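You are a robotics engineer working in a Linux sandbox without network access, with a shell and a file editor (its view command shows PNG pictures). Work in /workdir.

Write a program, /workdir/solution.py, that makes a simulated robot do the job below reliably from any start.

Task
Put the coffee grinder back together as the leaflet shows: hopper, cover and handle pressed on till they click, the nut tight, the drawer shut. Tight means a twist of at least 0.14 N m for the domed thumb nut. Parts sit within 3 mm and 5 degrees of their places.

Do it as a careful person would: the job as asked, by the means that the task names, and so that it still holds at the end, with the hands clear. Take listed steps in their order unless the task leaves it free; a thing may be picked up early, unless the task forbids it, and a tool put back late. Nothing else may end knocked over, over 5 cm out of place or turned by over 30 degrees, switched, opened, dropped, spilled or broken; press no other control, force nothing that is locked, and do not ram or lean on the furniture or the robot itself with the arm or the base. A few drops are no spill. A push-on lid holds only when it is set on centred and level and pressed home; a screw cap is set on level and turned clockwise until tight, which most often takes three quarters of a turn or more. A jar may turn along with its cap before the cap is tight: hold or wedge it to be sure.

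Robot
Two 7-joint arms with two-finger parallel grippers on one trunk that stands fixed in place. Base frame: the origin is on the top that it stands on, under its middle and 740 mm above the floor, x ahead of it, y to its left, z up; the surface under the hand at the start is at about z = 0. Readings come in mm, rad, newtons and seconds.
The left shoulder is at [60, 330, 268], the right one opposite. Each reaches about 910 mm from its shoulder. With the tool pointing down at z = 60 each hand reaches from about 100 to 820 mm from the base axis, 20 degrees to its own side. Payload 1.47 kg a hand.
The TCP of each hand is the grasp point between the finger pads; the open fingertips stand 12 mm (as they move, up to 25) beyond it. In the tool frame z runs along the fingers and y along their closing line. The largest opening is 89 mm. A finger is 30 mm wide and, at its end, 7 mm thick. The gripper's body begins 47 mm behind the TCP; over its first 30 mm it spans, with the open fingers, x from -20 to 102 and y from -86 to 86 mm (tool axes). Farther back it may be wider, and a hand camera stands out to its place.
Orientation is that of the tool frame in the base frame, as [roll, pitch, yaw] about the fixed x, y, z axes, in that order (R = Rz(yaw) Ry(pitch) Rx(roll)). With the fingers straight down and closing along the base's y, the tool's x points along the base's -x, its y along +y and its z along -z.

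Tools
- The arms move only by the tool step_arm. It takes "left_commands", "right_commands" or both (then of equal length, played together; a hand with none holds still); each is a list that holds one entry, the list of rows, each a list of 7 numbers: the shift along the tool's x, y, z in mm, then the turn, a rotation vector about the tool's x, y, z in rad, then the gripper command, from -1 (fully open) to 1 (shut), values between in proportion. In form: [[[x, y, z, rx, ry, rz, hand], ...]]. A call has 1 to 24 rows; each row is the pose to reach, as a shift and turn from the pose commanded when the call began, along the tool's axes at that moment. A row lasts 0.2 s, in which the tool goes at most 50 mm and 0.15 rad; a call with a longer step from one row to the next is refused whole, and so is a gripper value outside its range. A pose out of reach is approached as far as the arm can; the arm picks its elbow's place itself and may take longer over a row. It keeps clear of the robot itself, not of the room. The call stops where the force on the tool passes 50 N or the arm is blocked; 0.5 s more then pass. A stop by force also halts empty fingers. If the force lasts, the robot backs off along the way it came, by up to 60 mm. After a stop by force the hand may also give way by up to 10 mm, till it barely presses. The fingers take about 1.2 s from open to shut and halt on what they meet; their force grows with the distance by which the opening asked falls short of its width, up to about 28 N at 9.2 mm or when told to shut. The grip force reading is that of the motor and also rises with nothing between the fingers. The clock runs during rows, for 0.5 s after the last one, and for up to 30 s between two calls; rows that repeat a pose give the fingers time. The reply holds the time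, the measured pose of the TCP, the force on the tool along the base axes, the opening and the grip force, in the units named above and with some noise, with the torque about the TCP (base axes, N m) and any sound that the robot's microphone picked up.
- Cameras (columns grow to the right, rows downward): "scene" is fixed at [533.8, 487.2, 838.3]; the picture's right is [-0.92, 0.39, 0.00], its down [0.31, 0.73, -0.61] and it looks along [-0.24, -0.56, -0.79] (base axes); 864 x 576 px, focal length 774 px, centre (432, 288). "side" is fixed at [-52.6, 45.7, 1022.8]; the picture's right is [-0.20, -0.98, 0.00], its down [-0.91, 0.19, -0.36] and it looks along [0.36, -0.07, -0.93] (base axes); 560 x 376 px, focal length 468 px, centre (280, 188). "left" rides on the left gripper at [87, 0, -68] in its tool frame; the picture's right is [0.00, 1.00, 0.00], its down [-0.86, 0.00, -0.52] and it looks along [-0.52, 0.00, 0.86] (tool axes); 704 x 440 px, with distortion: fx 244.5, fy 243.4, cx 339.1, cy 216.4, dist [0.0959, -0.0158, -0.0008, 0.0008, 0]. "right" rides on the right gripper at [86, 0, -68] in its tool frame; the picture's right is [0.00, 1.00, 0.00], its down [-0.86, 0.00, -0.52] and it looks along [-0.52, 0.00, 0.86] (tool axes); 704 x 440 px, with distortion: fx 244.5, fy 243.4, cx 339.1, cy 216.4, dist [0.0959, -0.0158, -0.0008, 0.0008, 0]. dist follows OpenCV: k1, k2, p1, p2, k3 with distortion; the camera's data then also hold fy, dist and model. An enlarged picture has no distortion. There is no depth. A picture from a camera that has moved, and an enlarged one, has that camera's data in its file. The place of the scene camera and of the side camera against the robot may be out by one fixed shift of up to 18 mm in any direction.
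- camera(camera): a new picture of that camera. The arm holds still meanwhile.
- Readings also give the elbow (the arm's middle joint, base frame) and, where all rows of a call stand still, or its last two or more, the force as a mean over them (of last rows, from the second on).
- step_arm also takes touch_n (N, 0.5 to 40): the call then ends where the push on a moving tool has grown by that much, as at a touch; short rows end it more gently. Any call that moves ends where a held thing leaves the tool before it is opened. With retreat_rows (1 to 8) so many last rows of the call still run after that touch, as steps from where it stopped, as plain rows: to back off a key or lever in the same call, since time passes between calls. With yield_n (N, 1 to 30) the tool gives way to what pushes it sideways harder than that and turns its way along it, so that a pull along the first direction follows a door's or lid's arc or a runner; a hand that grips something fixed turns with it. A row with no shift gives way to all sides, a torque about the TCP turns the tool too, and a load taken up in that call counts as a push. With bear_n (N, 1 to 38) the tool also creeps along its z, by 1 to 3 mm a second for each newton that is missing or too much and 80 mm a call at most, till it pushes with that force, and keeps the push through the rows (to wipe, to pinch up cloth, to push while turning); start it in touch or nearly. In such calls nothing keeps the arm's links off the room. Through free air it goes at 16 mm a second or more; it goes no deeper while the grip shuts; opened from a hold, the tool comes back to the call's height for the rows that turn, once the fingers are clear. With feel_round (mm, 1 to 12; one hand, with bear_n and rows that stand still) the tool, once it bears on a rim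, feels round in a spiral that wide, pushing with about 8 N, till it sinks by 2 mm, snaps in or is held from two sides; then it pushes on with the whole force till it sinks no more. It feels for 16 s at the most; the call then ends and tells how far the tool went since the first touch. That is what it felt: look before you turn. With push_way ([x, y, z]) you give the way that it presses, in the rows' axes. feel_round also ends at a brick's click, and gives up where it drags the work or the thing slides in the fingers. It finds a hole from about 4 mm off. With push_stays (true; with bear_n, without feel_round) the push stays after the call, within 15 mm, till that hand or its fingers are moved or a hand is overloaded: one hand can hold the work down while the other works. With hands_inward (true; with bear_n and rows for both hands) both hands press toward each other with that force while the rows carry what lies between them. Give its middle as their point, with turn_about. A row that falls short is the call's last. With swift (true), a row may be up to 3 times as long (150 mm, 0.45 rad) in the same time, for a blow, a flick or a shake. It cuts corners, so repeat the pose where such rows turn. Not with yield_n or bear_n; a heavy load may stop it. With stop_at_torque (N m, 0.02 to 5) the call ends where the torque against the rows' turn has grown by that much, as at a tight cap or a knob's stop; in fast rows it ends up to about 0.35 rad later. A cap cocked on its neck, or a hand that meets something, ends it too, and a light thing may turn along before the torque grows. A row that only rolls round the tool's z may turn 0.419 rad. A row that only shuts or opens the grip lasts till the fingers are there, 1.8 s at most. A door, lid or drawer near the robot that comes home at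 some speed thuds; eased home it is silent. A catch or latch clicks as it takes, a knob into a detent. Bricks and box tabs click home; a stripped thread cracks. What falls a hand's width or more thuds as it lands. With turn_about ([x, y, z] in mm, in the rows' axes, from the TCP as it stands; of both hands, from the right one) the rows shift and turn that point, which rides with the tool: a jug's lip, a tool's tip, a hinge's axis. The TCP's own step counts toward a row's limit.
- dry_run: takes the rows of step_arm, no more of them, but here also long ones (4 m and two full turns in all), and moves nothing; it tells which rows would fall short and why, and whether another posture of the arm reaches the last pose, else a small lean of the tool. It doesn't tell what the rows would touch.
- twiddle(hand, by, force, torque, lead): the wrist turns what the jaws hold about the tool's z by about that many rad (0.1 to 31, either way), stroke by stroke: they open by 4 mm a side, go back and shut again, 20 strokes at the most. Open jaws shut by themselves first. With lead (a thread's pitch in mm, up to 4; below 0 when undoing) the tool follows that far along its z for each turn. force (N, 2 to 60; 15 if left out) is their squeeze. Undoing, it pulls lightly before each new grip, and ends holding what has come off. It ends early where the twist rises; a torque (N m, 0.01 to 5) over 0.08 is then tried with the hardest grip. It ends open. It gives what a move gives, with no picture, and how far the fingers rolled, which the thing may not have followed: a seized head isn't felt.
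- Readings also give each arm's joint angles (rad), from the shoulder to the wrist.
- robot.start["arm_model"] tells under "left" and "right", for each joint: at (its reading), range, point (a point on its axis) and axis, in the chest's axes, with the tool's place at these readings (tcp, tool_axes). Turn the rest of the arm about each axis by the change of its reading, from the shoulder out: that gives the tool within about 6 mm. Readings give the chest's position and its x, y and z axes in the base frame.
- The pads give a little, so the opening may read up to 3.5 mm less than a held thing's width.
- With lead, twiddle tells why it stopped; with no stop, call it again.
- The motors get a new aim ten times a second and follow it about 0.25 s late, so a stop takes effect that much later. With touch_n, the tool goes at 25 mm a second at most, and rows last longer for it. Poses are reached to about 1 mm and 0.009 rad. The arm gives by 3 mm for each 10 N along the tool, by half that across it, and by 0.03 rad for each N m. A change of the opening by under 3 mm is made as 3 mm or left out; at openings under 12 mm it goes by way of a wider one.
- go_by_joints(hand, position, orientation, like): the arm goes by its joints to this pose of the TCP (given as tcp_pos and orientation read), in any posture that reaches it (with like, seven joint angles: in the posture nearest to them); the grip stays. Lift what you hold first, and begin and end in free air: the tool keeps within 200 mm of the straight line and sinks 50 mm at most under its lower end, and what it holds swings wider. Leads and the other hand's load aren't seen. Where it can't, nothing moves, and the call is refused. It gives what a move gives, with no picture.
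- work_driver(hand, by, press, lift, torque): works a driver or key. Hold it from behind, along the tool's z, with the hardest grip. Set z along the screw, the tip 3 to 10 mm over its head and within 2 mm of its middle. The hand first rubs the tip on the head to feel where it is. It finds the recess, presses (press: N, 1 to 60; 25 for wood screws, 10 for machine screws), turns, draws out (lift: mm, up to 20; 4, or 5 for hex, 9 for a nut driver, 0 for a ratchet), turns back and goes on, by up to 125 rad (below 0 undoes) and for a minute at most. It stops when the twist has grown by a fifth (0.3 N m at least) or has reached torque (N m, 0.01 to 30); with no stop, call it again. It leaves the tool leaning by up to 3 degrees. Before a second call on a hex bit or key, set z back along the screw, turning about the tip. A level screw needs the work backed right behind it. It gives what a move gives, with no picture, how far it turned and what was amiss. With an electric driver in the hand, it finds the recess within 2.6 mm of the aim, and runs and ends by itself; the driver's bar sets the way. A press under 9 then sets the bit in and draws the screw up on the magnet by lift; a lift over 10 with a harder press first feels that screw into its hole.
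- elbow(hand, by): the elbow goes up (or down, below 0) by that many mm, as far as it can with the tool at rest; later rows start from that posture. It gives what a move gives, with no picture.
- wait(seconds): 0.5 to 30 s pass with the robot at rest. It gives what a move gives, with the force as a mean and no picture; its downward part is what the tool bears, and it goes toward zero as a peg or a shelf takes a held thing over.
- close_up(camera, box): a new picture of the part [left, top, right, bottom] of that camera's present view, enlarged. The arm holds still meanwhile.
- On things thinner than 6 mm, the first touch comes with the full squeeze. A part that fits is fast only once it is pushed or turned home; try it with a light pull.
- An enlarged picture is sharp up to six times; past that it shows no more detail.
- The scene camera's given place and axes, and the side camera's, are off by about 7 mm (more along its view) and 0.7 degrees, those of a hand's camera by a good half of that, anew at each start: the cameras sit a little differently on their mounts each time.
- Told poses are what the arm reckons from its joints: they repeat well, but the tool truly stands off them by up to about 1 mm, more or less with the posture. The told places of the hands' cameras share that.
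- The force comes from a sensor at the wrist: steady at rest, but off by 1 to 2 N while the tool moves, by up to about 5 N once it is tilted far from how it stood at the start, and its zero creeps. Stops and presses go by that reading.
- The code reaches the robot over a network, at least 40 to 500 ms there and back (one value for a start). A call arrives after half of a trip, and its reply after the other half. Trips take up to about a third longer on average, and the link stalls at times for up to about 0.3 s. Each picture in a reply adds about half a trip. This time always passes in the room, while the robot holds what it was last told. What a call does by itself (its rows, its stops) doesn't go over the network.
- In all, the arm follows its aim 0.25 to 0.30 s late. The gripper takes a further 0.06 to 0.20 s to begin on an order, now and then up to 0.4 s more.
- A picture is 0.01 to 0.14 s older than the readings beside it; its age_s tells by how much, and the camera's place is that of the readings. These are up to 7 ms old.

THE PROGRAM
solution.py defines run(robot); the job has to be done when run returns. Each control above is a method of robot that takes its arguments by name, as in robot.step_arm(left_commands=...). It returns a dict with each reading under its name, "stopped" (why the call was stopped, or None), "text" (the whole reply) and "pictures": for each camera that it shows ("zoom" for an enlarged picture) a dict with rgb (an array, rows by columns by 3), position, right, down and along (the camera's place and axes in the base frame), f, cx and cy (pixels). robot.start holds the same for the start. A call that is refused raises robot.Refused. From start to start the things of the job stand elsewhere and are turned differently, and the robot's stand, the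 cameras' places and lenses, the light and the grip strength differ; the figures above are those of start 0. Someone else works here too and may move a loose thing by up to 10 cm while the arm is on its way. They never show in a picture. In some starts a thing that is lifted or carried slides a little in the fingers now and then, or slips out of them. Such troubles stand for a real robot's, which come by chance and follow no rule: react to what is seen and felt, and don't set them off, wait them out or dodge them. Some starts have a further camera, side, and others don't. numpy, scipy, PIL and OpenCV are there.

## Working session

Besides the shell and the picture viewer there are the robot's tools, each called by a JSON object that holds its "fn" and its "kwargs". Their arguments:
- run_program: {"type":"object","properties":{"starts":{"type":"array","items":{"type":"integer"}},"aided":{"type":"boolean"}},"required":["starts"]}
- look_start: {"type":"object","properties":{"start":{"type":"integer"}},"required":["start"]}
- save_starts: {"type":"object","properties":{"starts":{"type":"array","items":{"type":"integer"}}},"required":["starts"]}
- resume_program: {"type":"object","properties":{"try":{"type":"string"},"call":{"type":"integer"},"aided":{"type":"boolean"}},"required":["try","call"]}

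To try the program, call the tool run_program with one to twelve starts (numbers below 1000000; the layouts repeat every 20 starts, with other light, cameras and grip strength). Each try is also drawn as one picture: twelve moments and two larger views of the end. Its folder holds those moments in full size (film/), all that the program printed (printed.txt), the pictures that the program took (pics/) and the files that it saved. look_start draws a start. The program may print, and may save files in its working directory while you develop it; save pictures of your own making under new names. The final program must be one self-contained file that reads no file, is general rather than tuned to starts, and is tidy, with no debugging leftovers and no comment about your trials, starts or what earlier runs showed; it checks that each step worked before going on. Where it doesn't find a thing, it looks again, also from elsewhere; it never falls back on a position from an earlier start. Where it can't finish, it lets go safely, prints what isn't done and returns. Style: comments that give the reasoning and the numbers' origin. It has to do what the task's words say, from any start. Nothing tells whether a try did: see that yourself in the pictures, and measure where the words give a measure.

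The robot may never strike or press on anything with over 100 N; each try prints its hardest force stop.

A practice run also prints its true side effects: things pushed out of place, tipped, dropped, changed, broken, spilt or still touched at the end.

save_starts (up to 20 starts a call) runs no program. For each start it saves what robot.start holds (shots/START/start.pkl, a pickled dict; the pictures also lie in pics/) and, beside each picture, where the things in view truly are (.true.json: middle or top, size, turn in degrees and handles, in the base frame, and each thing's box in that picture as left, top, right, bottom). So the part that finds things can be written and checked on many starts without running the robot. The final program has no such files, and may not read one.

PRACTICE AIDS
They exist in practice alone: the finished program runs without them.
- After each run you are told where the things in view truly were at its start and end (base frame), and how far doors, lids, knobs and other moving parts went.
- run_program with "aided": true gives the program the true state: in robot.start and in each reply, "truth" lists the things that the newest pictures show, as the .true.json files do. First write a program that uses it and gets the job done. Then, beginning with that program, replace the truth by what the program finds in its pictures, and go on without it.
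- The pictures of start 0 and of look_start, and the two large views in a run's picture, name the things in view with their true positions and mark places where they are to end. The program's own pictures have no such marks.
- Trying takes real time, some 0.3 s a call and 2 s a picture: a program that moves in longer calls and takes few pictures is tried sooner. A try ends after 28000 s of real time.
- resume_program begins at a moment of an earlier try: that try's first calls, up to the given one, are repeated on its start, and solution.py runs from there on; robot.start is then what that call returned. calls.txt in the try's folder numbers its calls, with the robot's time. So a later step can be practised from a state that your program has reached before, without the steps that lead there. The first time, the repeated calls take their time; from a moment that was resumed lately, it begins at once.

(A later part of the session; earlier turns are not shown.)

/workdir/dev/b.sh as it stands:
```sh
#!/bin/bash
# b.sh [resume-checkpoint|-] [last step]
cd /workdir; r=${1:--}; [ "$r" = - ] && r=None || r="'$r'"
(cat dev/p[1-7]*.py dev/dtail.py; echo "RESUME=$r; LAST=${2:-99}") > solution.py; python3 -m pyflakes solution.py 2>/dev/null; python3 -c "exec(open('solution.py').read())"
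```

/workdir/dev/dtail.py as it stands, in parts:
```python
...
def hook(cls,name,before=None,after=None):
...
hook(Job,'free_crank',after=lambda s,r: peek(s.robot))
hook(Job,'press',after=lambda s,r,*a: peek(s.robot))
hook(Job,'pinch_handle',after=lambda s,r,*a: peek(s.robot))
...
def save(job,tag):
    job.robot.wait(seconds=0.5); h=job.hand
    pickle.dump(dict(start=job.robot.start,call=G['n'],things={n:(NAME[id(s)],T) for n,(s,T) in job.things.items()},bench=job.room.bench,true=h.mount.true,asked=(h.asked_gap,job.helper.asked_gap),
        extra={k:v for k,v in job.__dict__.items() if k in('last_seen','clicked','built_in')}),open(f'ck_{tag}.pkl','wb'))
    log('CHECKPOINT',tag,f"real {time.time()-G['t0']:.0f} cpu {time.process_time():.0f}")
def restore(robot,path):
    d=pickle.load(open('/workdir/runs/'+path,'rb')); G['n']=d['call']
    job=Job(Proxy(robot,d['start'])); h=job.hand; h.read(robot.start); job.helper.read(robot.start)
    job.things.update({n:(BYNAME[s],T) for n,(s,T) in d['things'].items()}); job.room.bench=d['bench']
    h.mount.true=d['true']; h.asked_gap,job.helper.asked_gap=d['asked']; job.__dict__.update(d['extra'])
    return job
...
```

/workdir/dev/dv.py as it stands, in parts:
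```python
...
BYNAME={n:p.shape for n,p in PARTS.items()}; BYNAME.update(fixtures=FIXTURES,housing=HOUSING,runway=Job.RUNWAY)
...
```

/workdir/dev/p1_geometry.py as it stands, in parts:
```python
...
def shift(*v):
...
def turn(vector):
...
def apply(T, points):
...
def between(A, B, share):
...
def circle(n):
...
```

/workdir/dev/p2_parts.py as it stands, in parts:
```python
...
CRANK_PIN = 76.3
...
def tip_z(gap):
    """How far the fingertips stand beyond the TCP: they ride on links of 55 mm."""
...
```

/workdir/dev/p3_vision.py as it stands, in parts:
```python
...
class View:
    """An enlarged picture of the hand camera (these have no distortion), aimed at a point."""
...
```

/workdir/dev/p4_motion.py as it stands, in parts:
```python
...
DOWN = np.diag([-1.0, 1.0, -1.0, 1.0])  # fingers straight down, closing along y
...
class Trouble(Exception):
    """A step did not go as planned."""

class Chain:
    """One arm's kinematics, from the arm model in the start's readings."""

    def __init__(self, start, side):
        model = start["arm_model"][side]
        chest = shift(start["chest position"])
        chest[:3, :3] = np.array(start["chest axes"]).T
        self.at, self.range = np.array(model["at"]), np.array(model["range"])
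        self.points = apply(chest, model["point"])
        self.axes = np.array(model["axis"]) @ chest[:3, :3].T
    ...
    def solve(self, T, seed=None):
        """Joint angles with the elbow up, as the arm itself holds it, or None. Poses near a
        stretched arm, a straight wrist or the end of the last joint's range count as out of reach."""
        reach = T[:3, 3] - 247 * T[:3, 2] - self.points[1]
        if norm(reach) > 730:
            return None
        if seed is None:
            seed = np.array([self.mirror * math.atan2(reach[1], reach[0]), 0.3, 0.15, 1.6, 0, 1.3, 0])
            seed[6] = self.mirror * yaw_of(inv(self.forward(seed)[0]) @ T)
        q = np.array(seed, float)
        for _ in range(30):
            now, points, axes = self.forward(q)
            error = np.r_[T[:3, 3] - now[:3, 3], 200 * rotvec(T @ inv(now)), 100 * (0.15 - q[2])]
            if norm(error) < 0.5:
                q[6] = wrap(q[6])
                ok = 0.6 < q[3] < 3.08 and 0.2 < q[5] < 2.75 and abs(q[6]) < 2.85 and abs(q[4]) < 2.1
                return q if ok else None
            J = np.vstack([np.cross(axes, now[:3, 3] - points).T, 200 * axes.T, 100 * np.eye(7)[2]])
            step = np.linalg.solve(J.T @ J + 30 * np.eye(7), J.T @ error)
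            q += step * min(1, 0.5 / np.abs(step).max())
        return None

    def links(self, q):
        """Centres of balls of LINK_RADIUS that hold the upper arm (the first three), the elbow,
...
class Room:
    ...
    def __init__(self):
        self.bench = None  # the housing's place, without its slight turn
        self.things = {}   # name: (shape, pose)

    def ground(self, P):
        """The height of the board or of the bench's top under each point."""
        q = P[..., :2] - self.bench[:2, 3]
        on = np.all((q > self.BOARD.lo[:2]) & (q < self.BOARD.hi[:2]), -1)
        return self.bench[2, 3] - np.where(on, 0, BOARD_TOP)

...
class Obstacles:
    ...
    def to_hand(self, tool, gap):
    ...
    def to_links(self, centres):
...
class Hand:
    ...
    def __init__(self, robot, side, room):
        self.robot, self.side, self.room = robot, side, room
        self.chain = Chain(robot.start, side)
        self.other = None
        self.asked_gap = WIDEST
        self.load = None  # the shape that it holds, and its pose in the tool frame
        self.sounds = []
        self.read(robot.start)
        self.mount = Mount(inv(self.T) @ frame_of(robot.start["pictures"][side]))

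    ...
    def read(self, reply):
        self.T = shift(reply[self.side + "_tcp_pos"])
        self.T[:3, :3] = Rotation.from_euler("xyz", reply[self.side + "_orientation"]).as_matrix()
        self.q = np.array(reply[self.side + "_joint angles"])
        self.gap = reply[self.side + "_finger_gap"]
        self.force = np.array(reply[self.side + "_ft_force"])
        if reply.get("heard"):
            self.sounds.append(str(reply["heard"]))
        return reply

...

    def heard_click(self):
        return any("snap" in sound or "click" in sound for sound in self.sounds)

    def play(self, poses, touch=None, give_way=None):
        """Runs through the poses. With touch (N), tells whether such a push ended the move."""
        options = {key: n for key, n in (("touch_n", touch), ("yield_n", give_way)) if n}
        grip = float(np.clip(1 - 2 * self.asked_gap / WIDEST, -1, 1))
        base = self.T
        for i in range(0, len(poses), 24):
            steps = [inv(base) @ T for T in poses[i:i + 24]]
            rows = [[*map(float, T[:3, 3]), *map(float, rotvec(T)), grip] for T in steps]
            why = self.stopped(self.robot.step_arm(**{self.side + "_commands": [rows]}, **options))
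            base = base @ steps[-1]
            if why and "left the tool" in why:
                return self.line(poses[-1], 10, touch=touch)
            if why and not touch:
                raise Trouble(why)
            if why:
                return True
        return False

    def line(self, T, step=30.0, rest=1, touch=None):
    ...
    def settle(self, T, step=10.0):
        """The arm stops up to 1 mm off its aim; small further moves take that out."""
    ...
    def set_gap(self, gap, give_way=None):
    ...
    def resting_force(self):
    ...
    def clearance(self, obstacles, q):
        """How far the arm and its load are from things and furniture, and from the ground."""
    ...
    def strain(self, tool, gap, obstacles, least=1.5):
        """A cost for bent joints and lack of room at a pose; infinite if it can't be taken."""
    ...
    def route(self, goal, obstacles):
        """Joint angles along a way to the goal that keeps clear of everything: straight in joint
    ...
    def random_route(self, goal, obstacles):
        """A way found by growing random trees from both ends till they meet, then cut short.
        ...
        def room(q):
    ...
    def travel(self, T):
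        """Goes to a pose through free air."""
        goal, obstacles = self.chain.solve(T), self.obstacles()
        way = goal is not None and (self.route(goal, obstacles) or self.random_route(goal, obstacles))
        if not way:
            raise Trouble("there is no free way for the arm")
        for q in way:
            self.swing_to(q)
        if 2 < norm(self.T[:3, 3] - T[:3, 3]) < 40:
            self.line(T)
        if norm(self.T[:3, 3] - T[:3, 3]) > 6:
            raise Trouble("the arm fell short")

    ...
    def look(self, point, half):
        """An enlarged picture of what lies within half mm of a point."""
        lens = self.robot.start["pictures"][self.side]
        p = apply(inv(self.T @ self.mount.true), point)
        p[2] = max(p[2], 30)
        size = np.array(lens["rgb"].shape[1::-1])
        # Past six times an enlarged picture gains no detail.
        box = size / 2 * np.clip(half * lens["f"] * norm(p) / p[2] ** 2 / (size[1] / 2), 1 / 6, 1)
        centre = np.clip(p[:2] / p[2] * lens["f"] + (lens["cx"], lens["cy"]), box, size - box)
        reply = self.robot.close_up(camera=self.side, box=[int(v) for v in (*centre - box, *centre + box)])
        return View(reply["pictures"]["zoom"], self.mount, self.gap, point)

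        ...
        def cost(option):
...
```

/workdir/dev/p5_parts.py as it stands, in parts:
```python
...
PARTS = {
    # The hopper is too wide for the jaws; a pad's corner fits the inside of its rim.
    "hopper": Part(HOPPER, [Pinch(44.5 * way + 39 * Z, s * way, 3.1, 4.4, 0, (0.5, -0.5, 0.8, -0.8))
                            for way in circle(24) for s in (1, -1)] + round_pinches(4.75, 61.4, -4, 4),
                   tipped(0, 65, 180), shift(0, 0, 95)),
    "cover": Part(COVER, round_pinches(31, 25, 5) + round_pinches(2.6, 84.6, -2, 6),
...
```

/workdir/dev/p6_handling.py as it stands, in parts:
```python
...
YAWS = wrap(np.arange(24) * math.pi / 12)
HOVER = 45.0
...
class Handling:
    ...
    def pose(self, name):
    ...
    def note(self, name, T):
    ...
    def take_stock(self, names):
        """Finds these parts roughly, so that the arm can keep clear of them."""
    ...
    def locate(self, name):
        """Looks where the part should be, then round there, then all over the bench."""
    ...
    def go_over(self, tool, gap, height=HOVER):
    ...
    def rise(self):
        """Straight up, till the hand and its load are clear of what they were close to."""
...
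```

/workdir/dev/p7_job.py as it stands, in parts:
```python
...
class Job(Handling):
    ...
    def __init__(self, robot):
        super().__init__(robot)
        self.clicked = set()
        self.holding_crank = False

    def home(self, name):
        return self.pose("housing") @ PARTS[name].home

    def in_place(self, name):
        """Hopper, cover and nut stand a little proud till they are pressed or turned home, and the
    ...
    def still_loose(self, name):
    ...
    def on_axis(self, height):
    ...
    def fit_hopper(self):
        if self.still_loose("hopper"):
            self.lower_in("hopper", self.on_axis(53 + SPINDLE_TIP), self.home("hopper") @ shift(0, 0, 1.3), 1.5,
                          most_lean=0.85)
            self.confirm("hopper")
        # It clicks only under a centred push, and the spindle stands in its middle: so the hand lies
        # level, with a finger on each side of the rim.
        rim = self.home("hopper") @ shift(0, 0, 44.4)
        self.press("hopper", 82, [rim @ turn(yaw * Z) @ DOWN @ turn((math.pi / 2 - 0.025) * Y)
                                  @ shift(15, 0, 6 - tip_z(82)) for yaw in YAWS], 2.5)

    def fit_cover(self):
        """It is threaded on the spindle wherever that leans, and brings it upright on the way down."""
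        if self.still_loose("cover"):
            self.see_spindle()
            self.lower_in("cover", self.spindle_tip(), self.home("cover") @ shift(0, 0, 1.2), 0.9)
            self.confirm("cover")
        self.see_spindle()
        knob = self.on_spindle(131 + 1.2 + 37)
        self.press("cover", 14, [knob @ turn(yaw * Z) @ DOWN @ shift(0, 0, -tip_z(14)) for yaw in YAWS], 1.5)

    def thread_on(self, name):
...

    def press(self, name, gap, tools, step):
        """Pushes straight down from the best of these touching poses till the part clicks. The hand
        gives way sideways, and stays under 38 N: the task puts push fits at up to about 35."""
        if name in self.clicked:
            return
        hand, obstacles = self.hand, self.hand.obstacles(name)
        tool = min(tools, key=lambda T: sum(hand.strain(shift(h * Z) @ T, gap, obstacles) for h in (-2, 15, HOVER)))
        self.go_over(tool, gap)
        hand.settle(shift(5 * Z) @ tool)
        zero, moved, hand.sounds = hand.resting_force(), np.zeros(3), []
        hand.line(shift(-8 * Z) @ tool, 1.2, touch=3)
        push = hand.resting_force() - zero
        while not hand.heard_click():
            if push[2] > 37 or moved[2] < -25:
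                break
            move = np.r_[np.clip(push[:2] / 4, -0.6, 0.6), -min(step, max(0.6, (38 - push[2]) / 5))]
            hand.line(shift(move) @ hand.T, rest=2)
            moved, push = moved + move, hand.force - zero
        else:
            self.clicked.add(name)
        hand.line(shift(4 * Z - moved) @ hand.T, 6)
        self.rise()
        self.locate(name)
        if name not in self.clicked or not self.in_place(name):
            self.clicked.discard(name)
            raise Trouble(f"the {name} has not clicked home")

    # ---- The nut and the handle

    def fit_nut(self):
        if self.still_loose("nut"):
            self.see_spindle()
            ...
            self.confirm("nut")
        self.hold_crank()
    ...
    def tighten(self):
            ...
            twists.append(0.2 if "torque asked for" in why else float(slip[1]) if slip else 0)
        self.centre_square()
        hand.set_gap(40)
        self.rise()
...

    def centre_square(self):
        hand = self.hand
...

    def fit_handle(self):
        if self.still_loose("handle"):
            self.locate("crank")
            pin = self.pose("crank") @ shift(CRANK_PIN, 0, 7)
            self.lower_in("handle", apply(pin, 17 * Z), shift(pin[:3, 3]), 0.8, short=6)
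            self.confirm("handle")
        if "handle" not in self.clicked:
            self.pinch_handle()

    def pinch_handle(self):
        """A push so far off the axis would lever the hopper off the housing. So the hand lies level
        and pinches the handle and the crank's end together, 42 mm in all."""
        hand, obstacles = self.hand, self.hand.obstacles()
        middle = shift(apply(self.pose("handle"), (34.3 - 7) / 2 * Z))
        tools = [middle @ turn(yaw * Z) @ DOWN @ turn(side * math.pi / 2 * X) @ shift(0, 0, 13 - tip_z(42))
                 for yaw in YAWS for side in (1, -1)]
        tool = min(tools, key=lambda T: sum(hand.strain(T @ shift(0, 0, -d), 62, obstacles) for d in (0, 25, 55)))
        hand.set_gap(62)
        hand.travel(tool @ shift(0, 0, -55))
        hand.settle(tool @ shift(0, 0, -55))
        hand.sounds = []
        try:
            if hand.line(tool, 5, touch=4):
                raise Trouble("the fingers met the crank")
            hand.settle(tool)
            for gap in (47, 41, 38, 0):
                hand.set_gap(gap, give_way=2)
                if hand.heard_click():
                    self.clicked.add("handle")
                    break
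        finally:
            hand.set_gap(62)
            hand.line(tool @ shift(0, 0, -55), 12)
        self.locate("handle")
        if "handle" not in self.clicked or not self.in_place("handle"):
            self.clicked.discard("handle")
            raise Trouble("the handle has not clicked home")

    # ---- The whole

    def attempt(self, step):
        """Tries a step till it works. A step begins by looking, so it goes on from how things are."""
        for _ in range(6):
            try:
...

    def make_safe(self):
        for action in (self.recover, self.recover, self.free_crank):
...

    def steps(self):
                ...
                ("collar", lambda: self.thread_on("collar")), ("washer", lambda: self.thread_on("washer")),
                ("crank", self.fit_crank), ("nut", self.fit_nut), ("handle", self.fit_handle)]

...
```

```bash
cd /workdir/dev; sed -i 's/abs(q\[4\]) < 2.1/abs(q[4]) < 2.7/' p4_motion.py; cat > t_pinch.py <<'EOF'
exec(open('dv.py').read())
d=pickle.load(open('/workdir/runs/037_start0/ck_9.pkl','rb'))
class R: start=d['start']; Refused=Exception
for place in ((420,-55),(370,-105),(420,-155),(370,-55),(420,-105)):
  S=shift(place[0]-420,place[1]+55,0)
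  job=Job(R); job.things.update({n:(BYNAME[s],S@T) for n,(s,T) in d['things'].items()}); job.room.bench=S@d['bench']
  job.helper.T=Job.PARK@turn(math.pi*Z); job.helper.q=job.helper.chain.solve(job.helper.T)
  job.hand.T=shift(380,170,330)@DOWN; job.hand.q=job.hand.chain.solve(job.hand.T)
  pin=job.pose('crank')@shift(CRANK_PIN,0,9); job.note('handle',shift(pin[:3,3]))
  print(place)
  for hand in (job.hand,job.helper):
    obstacles=hand.obstacles()
    middle = shift(apply(job.pose("handle"), (34.3 - 7) / 2 * Z))
    for yaw in YAWS:
      for side in (1,):
        T=middle @ turn(yaw * Z) @ DOWN @ turn(side * math.pi / 2 * X) @ shift(0, 0, 13 - tip_z(42))
        out=[]
        for dd in (0,20,40):
            TT=T@shift(0,0,-dd); q=hand.chain.solve(TT)
            out.append(None if q is None else (round(float(obstacles.to_hand(TT,62))),round(float(obstacles.to_links(hand.chain.links(q))))))
        q=hand.chain.solve(T)
        if q is not None and min(out[0])>0: print(' ',hand.side,f'{math.degrees(yaw):.0f}',side,'z',T[:2,2],q.round(2),out)
EOF
python3 t_pinch.py
```

```text
(420, -55)
  left 60 1 z [ 0.87 -0.5 ] [ 0.98  0.2   0.15  2.42 -2.48  1.17  1.24] [(8, 60), (8, 47), (15, 36)]
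  left 75 1 z [ 0.97 -0.26] [ 1.11  0.3   0.15  2.29 -2.1   1.31  1.08] [(8, 35), (8, 22), (21, 7)]
  left 90 1 z [ 1. -0.] [ 1.2   0.44  0.15  2.09 -1.8   1.49  0.96] [(8, 16), (9, 3), (23, -11)]
  left 105 1 z [0.97 0.26] [ 1.25  0.61  0.15  1.83 -1.58  1.67  0.86] [(8, 5), (9, -8), (23, -18)]
  right 60 1 z [ 0.87 -0.5 ] [ 1.04  0.15  0.15  2.52 -1.46  1.65 -2.04] [(8, 49), (8, 32), (15, 15)]
  right 75 1 z [ 0.97 -0.26] [ 1.01 -0.03  0.15  2.75 -1.71  1.5  -1.99] [(8, 41), (8, 31), (21, 13)]
  right 150 1 z [0.5  0.87] [-0.21 -0.19  0.15  2.91  2.01  1.41 -1.19] [(8, 12), (8, -5), (22, -23)]
(370, -105)
  left 60 1 z [ 0.87 -0.5 ] [ 1.15  0.27  0.15  2.33 -2.31  1.22  1.15] [(8, 23), (8, 7), (15, -11)]
  right 60 1 z [ 0.87 -0.5 ] [ 1.14 -0.02  0.15  2.73 -1.35  1.67 -1.99] [(8, 21), (8, 1), (15, -19)]
(420, -155)
  left 60 1 z [ 0.87 -0.5 ] [ 1.07  0.43  0.15  2.09 -2.37  1.14  1.1 ] [(8, 51), (8, 41), (15, 30)]
  left 75 1 z [ 0.97 -0.26] [ 1.18  0.54  0.15  1.93 -2.04  1.31  0.94] [(8, 26), (8, 15), (21, 2)]
  right 60 1 z [ 0.87 -0.5 ] [ 0.87 -0.1   0.15  2.82 -1.59  1.55 -1.98] [(8, 18), (8, 23), (15, 30)]
  right 150 1 z [0.5  0.87] [-0.65 -0.1   0.15  2.83  1.6   1.57 -1.16] [(8, 12), (8, -5), (22, -23)]
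(370, -55)
  left 60 1 z [ 0.87 -0.5 ] [ 1.11  0.16  0.15  2.5  -2.35  1.23  1.21] [(8, 24), (8, 7), (15, -11)]
  right 60 1 z [ 0.87 -0.5 ] [ 1.19  0.11  0.15  2.57 -1.31  1.71 -2.01] [(8, 6), (8, -11), (15, -28)]
  right 75 1 z [ 0.97 -0.26] [ 1.2  -0.08  0.15  2.8  -1.53  1.58 -1.99] [(8, 5), (8, -14), (21, -33)]
(420, -105)
  left 60 1 z [ 0.87 -0.5 ] [ 1.03  0.32  0.15  2.26 -2.42  1.16  1.17] [(8, 57), (8, 47), (15, 36)]
  left 75 1 z [ 0.97 -0.26] [ 1.15  0.42  0.15  2.12 -2.07  1.31  1.01] [(8, 30), (8, 18), (21, 4)]
  left 90 1 z [ 1. -0.] [ 1.23  0.56  0.15  1.9  -1.79  1.5   0.89] [(8, 13), (9, 1), (23, -11)]
  right 60 1 z [ 0.87 -0.5 ] [ 0.97  0.03  0.15  2.68 -1.51  1.6  -2.01] [(8, 51), (8, 47), (15, 27)]
  right 75 1 z [ 0.97 -0.26] [ 0.91 -0.17  0.15  2.89 -1.79  1.45 -1.97] [(8, 5), (8, 6), (21, 8)]
  right 150 1 z [0.5  0.87] [-0.44 -0.16  0.15  2.89  1.8   1.5  -1.17] [(8, 12), (8, -5), (22, -23)]
```

```bash
cd /workdir/dev; python3 - <<'EOF'
import re
s=open('p7_job.py').read()
a=s.index("    def centre_square(self):"); b=s.index("    def fit_handle(self):")
s=s[:a]+s[b:]
s=s.replace("        self.centre_square()\n","")
s=s.replace('''        tool = min(tools, key=lambda T: sum(hand.strain(shift(h * Z) @ T, gap, obstacles) for h in (-2, 15, HOVER)))
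''','''        tool = easiest(tools, lambda T: sum(hand.strain(shift(h * Z) @ T, gap, obstacles) for h in (-2, 15, HOVER)))
''')
a=s.index("    def pinch_handle(self):"); b=s.index("    # ---- The whole")
s=s[:a]+'''    def pinch_handle(self):
        """A push so far off the axis would lever the hopper off the housing. So the hand lies level,
        comes in from the side, and pinches the handle and the crank's end together, 42 mm in all."""
        hand, obstacles = self.hand, self.hand.obstacles()
        middle = shift(*self.pose("handle")[:2, 3], self.home("crank")[2, 3] + 21.3)
        tools = [middle @ turn(yaw * Z) @ DOWN @ turn(math.pi / 2 * X) @ shift(0, 0, 13 - tip_z(42))
                 for yaw in np.arange(0.8, 2.2, 0.1)]
        ways = [(T, shift(48 * way) @ T) for T in tools if hand.strain(T, 62, obstacles) < math.inf
                for way in circle(16)]
        tool, beside = easiest(ways, lambda way: sum(hand.strain(between(*way, share), 62, obstacles, 1.5 + 8 * share)
                                                     for share in (0, 0.3, 0.6, 1)))
        hand.set_gap(62)
        hand.travel(beside)
        hand.settle(beside)
        hand.sounds = []
        try:
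            if hand.line(tool, 5, touch=4):
                raise Trouble("the fingers met the crank")
            hand.settle(tool)
            for gap in (47, 41, 38, 0):
                hand.set_gap(gap, give_way=2)
                if hand.heard_click():
                    self.clicked.add("handle")
                    break
        finally:
            hand.set_gap(62)
            hand.line(beside, 12)
        self.locate("handle")
        if "handle" not in self.clicked or not self.in_place("handle"):
            self.clicked.discard("handle")
            raise Trouble("the handle has not clicked home")

'''+s[b:]
open('p7_job.py','w').write(s)
s=open('p4_motion.py').read()
s=s.replace('''class Chain:
''','''def easiest(options, cost):
    least, best = min([(math.inf, None)] + [(cost(option), option) for option in options], key=lambda pair: pair[0])
    if least == math.inf:
        raise Trouble("there is no room for the hand")
    return best


class Chain:
''')
s=s.replace('''        way = goal is not None and (self.route(goal, obstacles) or self.random_route(goal, obstacles))
        if not way:
''','''        if goal is None or self.clearance(obstacles, goal).min() < 0:
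            raise Trouble("there is no room for the hand")
        way = self.route(goal, obstacles) or self.random_route(goal, obstacles)
        if not way:
''')
open('p4_motion.py','w').write(s)
EOF
cat > t_pinch.py <<'EOF'
exec(open('dv.py').read())
d=pickle.load(open('/workdir/runs/037_start0/ck_9.pkl','rb'))
class R: start=d['start']; Refused=Exception
for place in ((420,-55),(370,-105),(420,-155),(370,-55),(420,-105)):
    S=shift(place[0]-420,place[1]+55,0)
    job=Job(R); job.things.update({n:(BYNAME[s],S@T) for n,(s,T) in d['things'].items()}); job.room.bench=S@d['bench']
    job.helper.T=Job.PARK@turn(math.pi*Z); job.helper.q=job.helper.chain.solve(job.helper.T)
    job.hand.T=S@shift(380,-100,380)@DOWN; job.hand.q=job.hand.chain.solve(job.hand.T)
    pin=job.pose('crank')@shift(CRANK_PIN,0,9); job.note('handle',shift(pin[:3,3]))
    self=job; t=time.time()
    hand, obstacles = self.hand, self.hand.obstacles()
    middle = shift(*self.pose("handle")[:2, 3], self.home("crank")[2, 3] + 21.3)
    tools = [middle @ turn(yaw * Z) @ DOWN @ turn(math.pi / 2 * X) @ shift(0, 0, 13 - tip_z(42))
             for yaw in np.arange(0.8, 2.2, 0.1)]
    ways = [(T, shift(48 * way) @ T) for T in tools if hand.strain(T, 62, obstacles) < math.inf
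            for way in circle(16)]
    try: tool, beside = easiest(ways, lambda way: sum(hand.strain(between(*way, share), 62, obstacles, 1.5 + 8 * share)
                                                 for share in (0, 0.3, 0.6, 1)))
    except Trouble: print(place,'none',len(ways)); continue
    hand.gap=62
    print(place,len(ways)//16,tool[:3,2],beside[:3,3]-tool[:3,3],[hand.clearance(obstacles,hand.chain.solve(between(tool,beside,s)))[0].round(1) for s in np.linspace(0,1,9)],hand.chain.solve(tool),time.time()-t)
    g=hand.chain.solve(beside); w=hand.route(g,obstacles); print('  route',w and len(w),time.time()-t)
    if not w: w=hand.random_route(g,obstacles); print('  random',w and len(w),time.time()-t)
EOF
python3 t_pinch.py
```

```text
(420, -55) 9 [ 1.    0.03 -0.  ] [  9.36 -47.08   0.  ] [np.float64(9.0), np.float64(9.0), np.float64(9.0), np.float64(9.4), np.float64(9.7), np.float64(11.6), np.float64(14.7), np.float64(16.8), np.float64(15.9)] [ 1.2   0.46  0.15  2.07 -1.77  1.51  0.95] 5.361079692840576
  route 2 6.679275751113892
(370, -105) 4 [ 0.84 -0.54 -0.  ] [ -9.36 -47.08   0.  ] [np.float64(5.3), np.float64(7.6), np.float64(8.2), np.float64(6.4), np.float64(5.7), np.float64(6.5), np.float64(9.0), np.float64(12.5), np.float64(16.9)] [ 1.13  0.26  0.15  2.35 -2.38  1.2   1.18] 2.5352699756622314
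  route 4 3.967402935028076
(420, -155) 6 [ 0.93 -0.36 -0.  ] [-26.67 -39.91   0.  ] [np.float64(9.0), np.float64(9.0), np.float64(9.0), np.float64(9.4), np.float64(9.7), np.float64(10.9), np.float64(14.2), np.float64(18.5), np.float64(16.2)] [ 1.14  0.49  0.15  2.01 -2.17  1.23  1.  ] 3.4593677520751953
  route None 3.466614007949829Traceback (most recent call last):
  File "/workdir/dev/t_pinch.py", line 23, in <module>
    if not w: w=hand.random_route(g,obstacles); print('  random',w and len(w),time.time()-t)
                ~~~~~~~~~~~~~~~~~^^^^^^^^^^^^^
  File "<string>", line 357, in random_route
  File "<string>", line 331, in room
  File "<string>", line 43, in forward
TypeError: unsupported operand type(s) for -: 'NoneType' and 'float'
```

```bash
cd /workdir/dev; python3 - <<'EOF'
s=open('p4_motion.py').read()
s=s.replace('''def easiest(''','''class Knock(Trouble):
    """The arm met something where it expected free air."""


def easiest(''')
s=s.replace('''        self.things = {}   # name: (shape, pose)
''','''        self.things = {}   # name: (shape, pose)
        self.clicks = 0    # push fits that were heard to snap in, less those heard to pop out

    def listen(self, reply):
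        heard = str(reply.get("heard"))
        self.clicks += heard.count("snap") + heard.count("click") - heard.count("pop")
''')
s=s.replace("        self.sounds = []\n","")
s=s.replace('''        if reply.get("heard"):
            self.sounds.append(str(reply["heard"]))
''','''        self.room.listen(reply)
''')
s=s.replace('''    def heard_click(self):
        return any("snap" in sound or "click" in sound for sound in self.sounds)

''','')
s=s.replace('''            if why and not touch:
                raise Trouble(why)
''','''            if why and not touch:
                raise (Knock if "force" in why else Trouble)(why)
''')
s=s.replace('''            if why:
                raise Trouble(why)
        except''','''            if why:
                raise (Knock if "force" in why else Trouble)(why)
        except''')
s=s.replace('''        return View(reply["pictures"]["zoom"]''','''        self.room.listen(reply)
        return View(reply["pictures"]["zoom"]''')
open('p4_motion.py','w').write(s)

s=open('p7_job.py').read()
s=s.replace('''        self.clicked = set()
        self.holding_crank = False
''','''        self.holding_crank = False
        self.handle_clicked = False
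        self.knocks = 0
''')
s=s.replace('''        if self.still_loose("hopper"):
            self.lower_in''','''        if self.still_loose("hopper"):
            self.room.clicks = 0
            self.lower_in''')
s=s.replace('''for yaw in YAWS], 2.5)
''','''for yaw in YAWS], 2.5, clicks=1)
''')
s=s.replace('''for yaw in YAWS], 1.5)
''','''for yaw in YAWS],
                   1.5, clicks=2)
''')
a=s.index("    def press(self"); b=s.index("    # ---- The nut and the handle")
s=s[:a]+'''    def press(self, name, gap, tools, step, clicks):
        """Pushes straight down from the best of these touching poses till so many fits have clicked. The
        hand gives way sideways, and stays under 38 N: the task puts push fits at up to about 35."""
        if self.room.clicks >= clicks:
            return
        hand, obstacles = self.hand, self.hand.obstacles(name)
        tool = easiest(tools, lambda T: sum(hand.strain(shift(h * Z) @ T, gap, obstacles) for h in (-2, 15, HOVER)))
        self.go_over(tool, gap)
        hand.settle(shift(5 * Z) @ tool)
        zero, moved = hand.resting_force(), np.zeros(3)
        hand.line(shift(-8 * Z) @ tool, 1.2, touch=3)
        push = hand.resting_force() - zero
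        while self.room.clicks < clicks and push[2] < 37 and moved[2] > -25:
            move = np.r_[np.clip(push[:2] / 4, -0.6, 0.6), -min(step, max(0.6, (38 - push[2]) / 5))]
            hand.line(shift(move) @ hand.T, rest=2)
            moved, push = moved + move, hand.force - zero
        hand.line(shift(4 * Z - moved) @ hand.T, 6)
        self.rise()
        self.locate(name)
        if self.room.clicks < clicks or not self.in_place(name):
            raise Trouble(f"the {name} has not clicked home")

'''+s[b:]
s=s.replace('''        if "handle" not in self.clicked:
            self.pinch_handle()
''','''        if not self.handle_clicked:
            self.pinch_handle()
''')
s=s.replace('''        if self.still_loose("handle"):
''','''        if self.still_loose("handle"):
            self.handle_clicked = False
''')
s=s.replace('''        hand.sounds = []
        try:''','''        try:''')
s=s.replace('''                hand.set_gap(gap, give_way=2)
                if hand.heard_click():
                    self.clicked.add("handle")
                    break
''','''                before = self.room.clicks
                hand.set_gap(gap, give_way=2)
                if self.room.clicks > before:
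                    self.handle_clicked = True
                    break
''')
s=s.replace('''        if "handle" not in self.clicked or not self.in_place("handle"):
            self.clicked.discard("handle")
            raise''','''        if not self.handle_clicked or not self.in_place("handle"):
            raise''')
a=s.index("    def attempt(self"); b=s.index("    def make_safe(self")
s=s[:a]+'''    def finish(self):
        """Should the hopper or the cover have popped out since, a push on the cover's dome, with a
        finger on each side of the collar, seats both again."""
        dome = self.home("cover") @ shift(0, 0, 22.6)
        self.press("cover", 44, [dome @ turn(yaw * Z) @ DOWN @ shift(0, 0, -tip_z(44)) for yaw in YAWS], 1.5, clicks=3)
        self.hand.travel(shift(self.on_axis(380) + (-60, 200, 0)) @ DOWN)

    def attempt(self, step):
        """Tries a step till it works. A step begins by looking, so it goes on from how things are.
        After a knock all loose parts are looked for anew; the third knock ends the job."""
        lost_track = False
        for _ in range(6):
            try:
                if lost_track:
                    self.take_stock([name for name in PARTS if name not in self.built_in | {"spindle"}])
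                step()
                return True
            except (Trouble, self.robot.Refused) as trouble:
                print("Trying again:", trouble)
                lost_track = isinstance(trouble, Knock) and self.room.bench is not None
                self.knocks += isinstance(trouble, Knock)
            self.make_safe()
            if self.knocks > 2:
                break
        return False

'''+s[b:]
s=s.replace('''("handle", self.fit_handle)]''','''("handle", self.fit_handle),
                ("last check", self.finish)]''')
open('p7_job.py','w').write(s)
s=open('dtail.py').read()
s=s.replace("('last_seen','clicked','built_in')})","('last_seen','handle_clicked','built_in')},clicks=job.room.clicks)")
s=s.replace("job.__dict__.update(d['extra'])","job.__dict__.update(d['extra']); job.room.clicks=d.get('clicks',len(d['extra'].get('clicked',())))")
s=s.replace("hook(Job,'press',after=lambda s,r,*a:","hook(Job,'press',after=lambda s,r,*a,**k:")
open('dtail.py','w').write(s)
EOF
grep -n "sounds\|clicked\|heard_click" p*.py; ./b.sh 035_start0/ck_8.pkl
```

```text
p7_job.py:15:        self.handle_clicked = False
p7_job.py:263:        """Pushes straight down from the best of these touching poses till so many fits have clicked. The
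p7_job.py:282:            raise Trouble(f"the {name} has not clicked home")
p7_job.py:348:            self.handle_clicked = False
p7_job.py:353:        if not self.handle_clicked:
p7_job.py:378:                    self.handle_clicked = True
p7_job.py:384:        if not self.handle_clicked or not self.in_place("handle"):
p7_job.py:385:            raise Trouble("the handle has not clicked home")
```

```bash
cd /workdir/dev; ./b.sh -
```

```text
(no output)
```

{"fn": "run_program", "kwargs": {"starts": [1,2], "aided": true}}

```text
start 1: the program ran to its end; ended at 534 s after 387 calls; force stops 0; side effects: none; picture: runs/038_start1/film.png
truly, at the start (base frame, mm): grounds drawer middle [208.0, -317.0, 29.0], turned 177.0 degrees; burr ring middle [230.0, 183.0, 16.0], turned -176.0 degrees; burr spindle middle [425.0, -230.0, 86.0], turned -90.0 degrees; knurled collar middle [425.0, -300.0, 20.0], turned -90.0 degrees; fibre washer middle [365.0, -300.0, 20.0], turned -90.0 degrees; grinder crank middle [350.0, -333.0, 24.0], turned 124.0 degrees; bean hopper middle [202.0, -128.0, 32.0], turned -155.0 degrees; hopper cover middle [293.0, 65.0, 29.0], turned -90.0 degrees; domed thumb nut middle [432.0, -389.0, 10.0], turned 73.0 degrees; crank handle middle [175.0, 7.0, 27.0], turned 109.0 degrees; grinder housing middle [370.0, -105.0, 58.0], turned -90.0 degrees; coffee grinder work board middle [315.0, -105.0, 21.0], turned -90.0 degrees; coffee grinder leaflet middle [587.0, -263.0, 133.0], turned -91.0 degrees
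truly, at the end (base frame, mm): grounds drawer middle [208.0, -317.0, 29.0], turned 177.0 degrees; burr ring middle [230.0, 183.0, 16.0], turned -176.0 degrees; burr spindle middle [425.0, -230.0, 86.0], turned -90.0 degrees; knurled collar middle [425.0, -300.0, 20.0], turned -90.0 degrees; fibre washer middle [365.0, -300.0, 20.0], turned -90.0 degrees; grinder crank middle [350.0, -333.0, 24.0], turned 124.0 degrees; bean hopper middle [202.0, -128.0, 32.0], turned -155.0 degrees; hopper cover middle [293.0, 65.0, 29.0], turned -90.0 degrees; domed thumb nut middle [432.0, -389.0, 10.0], turned 73.0 degrees; crank handle middle [175.0, 7.0, 27.0], turned 109.0 degrees; grinder housing middle [370.0, -105.0, 58.0], turned -90.0 degrees; coffee grinder work board middle [315.0, -105.0, 21.0], turned -90.0 degrees; coffee grinder leaflet middle [587.0, -263.0, 133.0], turned -91.0 degrees
ek housing [370.0, -105.0, 58.0] y-90.0 t0 | hopper [202.0, -128.0, 32.0] y-155.0 t0 | cover [293.0, 65.0, 29.0] y-90.0 t0 | spindle [425.0, -230.0, 86.0] y-90.0 t0 | crank [350.0, -333.0, 24.0] y124.0 t13 | nut [432.0, -389.0, 10.0] y73.0 t0 | handle [175.0, 7.0, 27.0] y109.0 t0
[258 370s]  fit find_housing housing 0.36 e310 [ 369.5 -105.7   57.6] y-0.3 t0.0 moved [1.5 0.3 0.1] 0.3deg TRUE [370.0, -105.0, 58.0] y-90.0 t0
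[271 388s]  fit calibrate housing 0.49 e601 [ 369.8 -105.9   58.2] y-0.1 t0.0 moved [ 0.3 -0.3  0.7] 0.2deg TRUE [370.0, -105.0, 58.0] y-90.0 t0
[271 388s]  fit calibrate housing 0.49 e612 [ 369.8 -105.9   58.6] y-0.1 t0.0 moved [ 0.  -0.   0.4] 0.0deg TRUE [370.0, -105.0, 58.0] y-90.0 t0
[271 388s]  fit calibrate housing 0.49 e614 [ 369.8 -105.9   58.8] y-0.1 t0.0 moved [0.  0.  0.2] 0.0deg TRUE [370.0, -105.0, 58.0] y-90.0 t0
[271 388s] mount [-0.8  1.8 -4.7] y0.2 t0.2
[308 442s] REFUSED go_by_joints it found no way there; nothing moved
[309 444s] REFUSED go_by_joints it found no way there; nothing moved
Trying again: the arm fell short
[313 446s]   peek housing [370.0, -105.0, 58.0] y-90.0 t0 | hopper [202.0, -128.0, 32.0] y-155.0 t0 | cover [293.0, 65.0, 29.0] y-90.0 t0 | spindle [425.0, -230.0, 86.0] y-90.0 t0 | crank [350.0, -333.0, 24.0] y124.0 t13 | nut [432.0, -389.0, 10.0] y73.0 t0 | handle [175.0, 7.0, 27.0] y109.0 t0
[321 458s]  fit find_housing housing 0.36 e309 [ 369.7 -105.9   57.6] y-0.2 t0.0 moved [1.7 0.1 0.1] 0.2deg TRUE [370.0, -105.0, 58.0] y-90.0 t0
[334 476s]  fit calibrate housing 0.50 e625 [ 369.7 -105.9   58.4] y-0.1 t0.0 moved [ 0.1 -0.1  0.9] 0.1deg TRUE [370.0, -105.0, 58.0] y-90.0 t0
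[334 476s]  fit calibrate housing 0.51 e630 [ 369.8 -105.9   58.7] y-0.1 t0.0 moved [ 0.  -0.   0.3] 0.0deg TRUE [370.0, -105.0, 58.0] y-90.0 t0
[334 476s]  fit calibrate housing 0.51 e633 [ 369.8 -105.9   58.8] y-0.1 t0.0 moved [ 0.  -0.   0.1] 0.0deg TRUE [370.0, -105.0, 58.0] y-90.0 t0
[334 476s] mount [-0.8  2.  -4.9] y0.3 t0.2
[371 529s] REFUSED go_by_joints it found no way there; nothing moved
[372 531s] REFUSED go_by_joints it found no way there; nothing moved
Trying again: the arm fell short
[376 534s]   peek housing [370.0, -105.0, 58.0] y-90.0 t0 | hopper [202.0, -128.0, 32.0] y-155.0 t0 | cover [293.0, 65.0, 29.0] y-90.0 t0 | spindle [425.0, -230.0, 86.0] y-90.0 t0 | crank [350.0, -333.0, 24.0] y124.0 t13 | nut [432.0, -389.0, 10.0] y73.0 t0 | handle [175.0, 7.0, 27.0] y109.0 t0
[376 534s] NOT DONE finding the grinder

start 2: the program ran to its end; ended at 1694 s after 927 calls; force stops 0; side effects: none; picture: runs/038_start2/film.png
truly, at the start (base frame, mm): grounds drawer middle [233.0, -240.0, 29.0], turned -43.0 degrees; burr ring middle [261.0, -55.0, 26.0], turned -142.0 degrees; burr spindle middle [475.0, -180.0, 86.0], turned -90.0 degrees; knurled collar middle [475.0, -250.0, 20.0], turned -90.0 degrees; fibre washer middle [415.0, -250.0, 20.0], turned -90.0 degrees; grinder crank middle [435.0, -307.0, 9.0], turned -5.0 degrees; bean hopper middle [522.0, 196.0, 27.0], turned 158.0 degrees; hopper cover middle [343.0, 115.0, 29.0], turned -90.0 degrees; domed thumb nut middle [420.0, -180.0, 20.0], turned -90.0 degrees; crank handle middle [262.0, 36.0, 27.0], turned 101.0 degrees; blue hand towel middle [208.0, -487.0, 585.0], its own corners [[335.0, -486.0, 433.0], [98.0, -479.0, 444.0], [73.0, -489.0, 456.0],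 [343.0, -495.0, 461.0]], 6% lying open; grinder housing middle [420.0, -55.0, 58.0], turned -90.0 degrees; coffee grinder work board middle [365.0, -55.0, 21.0], turned -90.0 degrees; coffee grinder leaflet middle [633.0, -193.0, 133.0], turned -90.0 degrees
truly, at the end (base frame, mm): grounds drawer middle [404.0, -55.0, 39.0], turned -90.0 degrees; burr ring middle [422.0, -55.0, 99.0], turned -127.0 degrees; burr spindle middle [422.0, -55.0, 139.0], turned -91.0 degrees; knurled collar middle [423.0, -55.0, 182.0], turned -45.0 degrees; fibre washer middle [423.0, -55.0, 189.0], turned -137.0 degrees; grinder crank middle [435.0, -307.0, 9.0], turned -5.0 degrees; bean hopper middle [421.0, -56.0, 127.0], turned 174.0 degrees; hopper cover middle [421.0, -56.0, 160.0], turned -105.0 degrees; domed thumb nut middle [420.0, -180.0, 20.0], turned -90.0 degrees; crank handle middle [262.0, 36.0, 27.0], turned 101.0 degrees; blue hand towel middle [208.0, -487.0, 585.0], its own corners [[335.0, -486.0, 433.0], [98.0, -479.0, 444.0], [73.0, -489.0, 456.0], [343.0, -495.0, 461.0]], 6% lying open; grinder housing middle [421.0, -56.0, 58.0], turned -90.0 degrees; coffee grinder work board middle [365.0, -55.0, 21.0], turned -90.0 degrees; coffee grinder leaflet middle [633.0, -193.0, 133.0], turned -90.0 degrees
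90 | nut [420.0, -180.0, 20.0] y-90.0 t0 | handle [262.0, 36.0, 27.0] y101.0 t0
[900 1646s]  fit look_closely crank 0.37 e238 [ 436.2 -306.8    9.4] y-3.9 t90.1 moved [-0.1  0.2  0.1] 0.6deg TRUE [435.0, -307.0, 9.0] y-5.0 t90
[900 1646s]  matches crank True (0.43 e96 [ 436. -307.    9.] t90) (0.28 e50 [ 434. -324.   10.] t88) (0.25 e42 [ 457. -308.    8.] t90)
[900 1646s]  fit look_closely crank 0.38 e244 [ 436.2 -307.     9.4] y-4.2 t89.9 moved [-0.1 -0.1  0. ] 0.4deg TRUE [435.0, -307.0, 9.0] y-5.0 t90
[900 1646s]  fit look_closely crank 0.24 e117 [ 434.9 -323.7    9.8] y-4.6 t88.1 moved [ 0.4 -0.1 -0.2] 0.4deg TRUE [435.0, -307.0, 9.0] y-5.0 t90
[907 1658s]  fit see_spindle spindle 0.31 e48 [423.  -55.5 140.4] y-93.1 t0.3 moved [ 0.8 -0.1  1.2] 1.1deg TRUE [422.0, -55.0, 139.0] y-91.0 t1
[907 1658s] spindle tip [ 1.22 -0.45  0.  ] [422.6 -55.4  64.3] y-92.8 t0.4 TRUE [422.0, -55.0, 139.0] y-91.0 t1
Trying again: there is no way to move the crank to a free place
[910 1662s]   peek housing [421.0, -56.0, 58.0] y-90.0 t0 | hopper [421.0, -56.0, 127.0] y174.0 t0 | cover [421.0, -56.0, 160.0] y-105.0 t0 | spindle [422.0, -55.0, 139.0] y-91.0 t1 | crank [435.0, -307.0, 9.0] y-5.0 t90 | nut [420.0, -180.0, 20.0] y-90.0 t0 | handle [262.0, 36.0, 27.0] y101.0 t0
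[917 1677s]  fit look_closely crank 0.37 e237 [ 436.3 -306.8    9.4] y-3.9 t89.9 moved [0.1 0.2 0.1] 0.5deg TRUE [435.0, -307.0, 9.0] y-5.0 t90
[917 1677s]  matches crank True (0.43 e97 [ 436. -307.    9.] t90) (0.30 e56 [ 435. -324.   10.] t88) (0.24 e40 [ 455. -308.    9.] t90)
[917 1677s]  fit look_closely crank 0.38 e246 [ 436.3 -306.9    9.4] y-4.0 t89.9 moved [-0.1 -0.1  0.1] 0.2deg TRUE [435.0, -307.0, 9.0] y-5.0 t90
[917 1677s]  fit look_closely crank 0.24 e122 [ 435.  -323.6    9.7] y-4.5 t87.9 moved [ 0.2  0.  -0. ] 0.4deg TRUE [435.0, -307.0, 9.0] y-5.0 t90
[924 1688s]  fit see_spindle spindle 0.34 e56 [422.9 -55.6 140.6] y-92.5 t0.5 moved [ 0.7 -0.2  1.4] 0.6deg TRUE [422.0, -55.0, 139.0] y-91.0 t1
[924 1688s] spindle tip [ 1.27 -0.54  0.  ] [422.4 -55.3  64.5] y-92.5 t0.5 TRUE [422.0, -55.0, 139.0] y-91.0 t1
Trying again: there is no way to move the crank to a free place
[927 1693s]   peek housing [421.0, -56.0, 58.0] y-90.0 t0 | hopper [421.0, -56.0, 127.0] y174.0 t0 | cover [421.0, -56.0, 160.0] y-105.0 t0 | spindle [422.0, -55.0, 139.0] y-91.0 t1 | crank [435.0, -307.0, 9.0] y-5.0 t90 | nut [420.0, -180.0, 20.0] y-90.0 t0 | handle [262.0, 36.0, 27.0] y101.0 t0
[927 1693s] NOT DONE crank
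```

```bash
cd /workdir/runs; cut -c1-230 038_start1/printed.txt | head -30; grep -n "go_by\|step_arm" 038_start1/calls.txt | sed -n 30,45p | cut -c1-400
```

```text
[0 0s] ===== finding the grinder
[7 11s]  fit find_housing housing 0.34 e257 [ 370.3 -105.1   53.6] y0.1 t0.0 moved [-1.7  0.9 -3.9] 0.1deg TRUE [370.0, -105.0, 58.0] y-90.0 t0
[20 34s]  fit calibrate housing 0.40 e660 [ 369.9 -106.    57.8] y-0.1 t0.0 moved [-0.5 -0.9  0.3] 0.2deg TRUE [370.0, -105.0, 58.0] y-90.0 t0
[20 34s]  fit calibrate housing 0.40 e662 [ 369.9 -106.    58.1] y-0.2 t0.0 moved [0.  0.  0.3] 0.1deg TRUE [370.0, -105.0, 58.0] y-90.0 t0
[20 34s]  fit calibrate housing 0.40 e664 [ 369.9 -105.9   58.2] y-0.2 t0.0 moved [0.  0.  0.1] 0.0deg TRUE [370.0, -105.0, 58.0] y-90.0 t0
[20 34s] mount [-0.9  1.3 -4.5] y0.4 t0.2
[57 86s] REFUSED go_by_joints it found no way there; nothing moved
Trying again: the arm fell short
[61 90s]   peek housing [370.0, -105.0, 58.0] y-90.0 t0 | hopper [202.0, -128.0, 32.0] y-155.0 t0 | cover [293.0, 65.0, 29.0] y-90.0 t0 | spindle [425.0, -230.0, 86.0] y-90.0 t0 | crank [350.0, -333.0, 24.0] y124.0 t13 | nut [432.
[69 102s]  fit find_housing housing 0.36 e308 [ 369.8 -105.9   57.3] y-0.3 t0.0 moved [ 1.8  0.1 -0.2] 0.3deg TRUE [370.0, -105.0, 58.0] y-90.0 t0
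[82 120s]  fit calibrate housing 0.49 e606 [ 369.8 -105.9   58.4] y-0.2 t0.0 moved [-0.  -0.1  0.9] 0.1deg TRUE [370.0, -105.0, 58.0] y-90.0 t0
[82 120s]  fit calibrate housing 0.49 e609 [ 369.8 -105.9   58.8] y-0.2 t0.0 moved [ 0.  -0.   0.4] 0.0deg TRUE [370.0, -105.0, 58.0] y-90.0 t0
[82 120s]  fit calibrate housing 0.49 e610 [ 369.8 -106.    58.9] y-0.2 t0.0 moved [ 0.  -0.   0.2] 0.0deg TRUE [370.0, -105.0, 58.0] y-90.0 t0
[82 120s] mount [-0.6  1.8 -5. ] y0.3 t0.2
[120 175s] REFUSED go_by_joints it found no way there; nothing moved
[121 177s] REFUSED go_by_joints it found no way there; nothing moved
Trying again: the arm fell short
[125 180s]   peek housing [370.0, -105.0, 58.0] y-90.0 t0 | hopper [202.0, -128.0, 32.0] y-155.0 t0 | cover [293.0, 65.0, 29.0] y-90.0 t0 | spindle [425.0, -230.0, 86.0] y-90.0 t0 | crank [350.0, -333.0, 24.0] y124.0 t13 | nut [43
[133 191s]  fit find_housing housing 0.37 e316 [ 369.6 -105.9   57.9] y-0.3 t0.0 moved [1.6 0.1 0.4] 0.3deg TRUE [370.0, -105.0, 58.0] y-90.0 t0
[146 209s]  fit calibrate housing 0.48 e599 [ 369.6 -105.9   58.5] y-0.1 t0.0 moved [ 0. -0.  1.] 0.2deg TRUE [370.0, -105.0, 58.0] y-90.0 t0
[146 209s]  fit calibrate housing 0.49 e608 [ 369.7 -105.9   58.8] y-0.1 t0.0 moved [ 0.  -0.   0.3] 0.0deg TRUE [370.0, -105.0, 58.0] y-90.0 t0
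[146 209s]  fit calibrate housing 0.49 e612 [ 369.7 -105.9   59. ] y-0.1 t0.0 moved [ 0.  -0.   0.2] 0.0deg TRUE [370.0, -105.0, 58.0] y-90.0 t0
[146 209s] mount [-0.8  2.1 -5. ] y0.2 t0.2
[183 266s] REFUSED go_by_joints it found no way there; nothing moved
[184 268s] REFUSED go_by_joints it found no way there; nothing moved
Trying again: the arm fell short
[188 270s]   peek housing [370.0, -105.0, 58.0] y-90.0 t0 | hopper [202.0, -128.0, 32.0] y-155.0 t0 | cover [293.0, 65.0, 29.0] y-90.0 t0 | spindle [425.0, -230.0, 86.0] y-90.0 t0 | crank [350.0, -333.0, 24.0] y124.0 t13 | nut [43
[196 282s]  fit find_housing housing 0.36 e307 [ 369.8 -105.8   57.7] y-0.2 t0.0 moved [1.8 0.2 0.2] 0.2deg TRUE [370.0, -105.0, 58.0] y-90.0 t0
[209 300s]  fit calibrate housing 0.49 e602 [ 369.7 -106.    58.3] y-0.2 t0.0 moved [-0.1 -0.2  0.8] 0.0deg TRUE [370.0, -105.0, 58.0] y-90.0 t0
[209 300s]  fit calibrate housing 0.49 e613 [ 369.7 -106.    58.5] y-0.2 t0.0 moved [ 0.  -0.   0.3] 0.0deg TRUE [370.0, -105.0, 58.0] y-90.0 t0
51:51 77.6 s go_by_joints
53:53 80.0 s go_by_joints
54:54 82.0 s go_by_joints
56:56 86.4 s go_by_joints
58:58 88.4 s step_arm
59:59 89.2 s step_arm
60:60 90.1 s step_arm
62:62 91.3 s step_arm
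63:63 92.8 s go_by_joints
64:64 94.1 s go_by_joints
66:66 98.9 s go_by_joints
68:68 101.5 s go_by_joints
70:70 103.6 s go_by_joints
72:72 106.0 s go_by_joints
74:74 108.1 s go_by_joints
75:75 109.7 s go_by_joints
```

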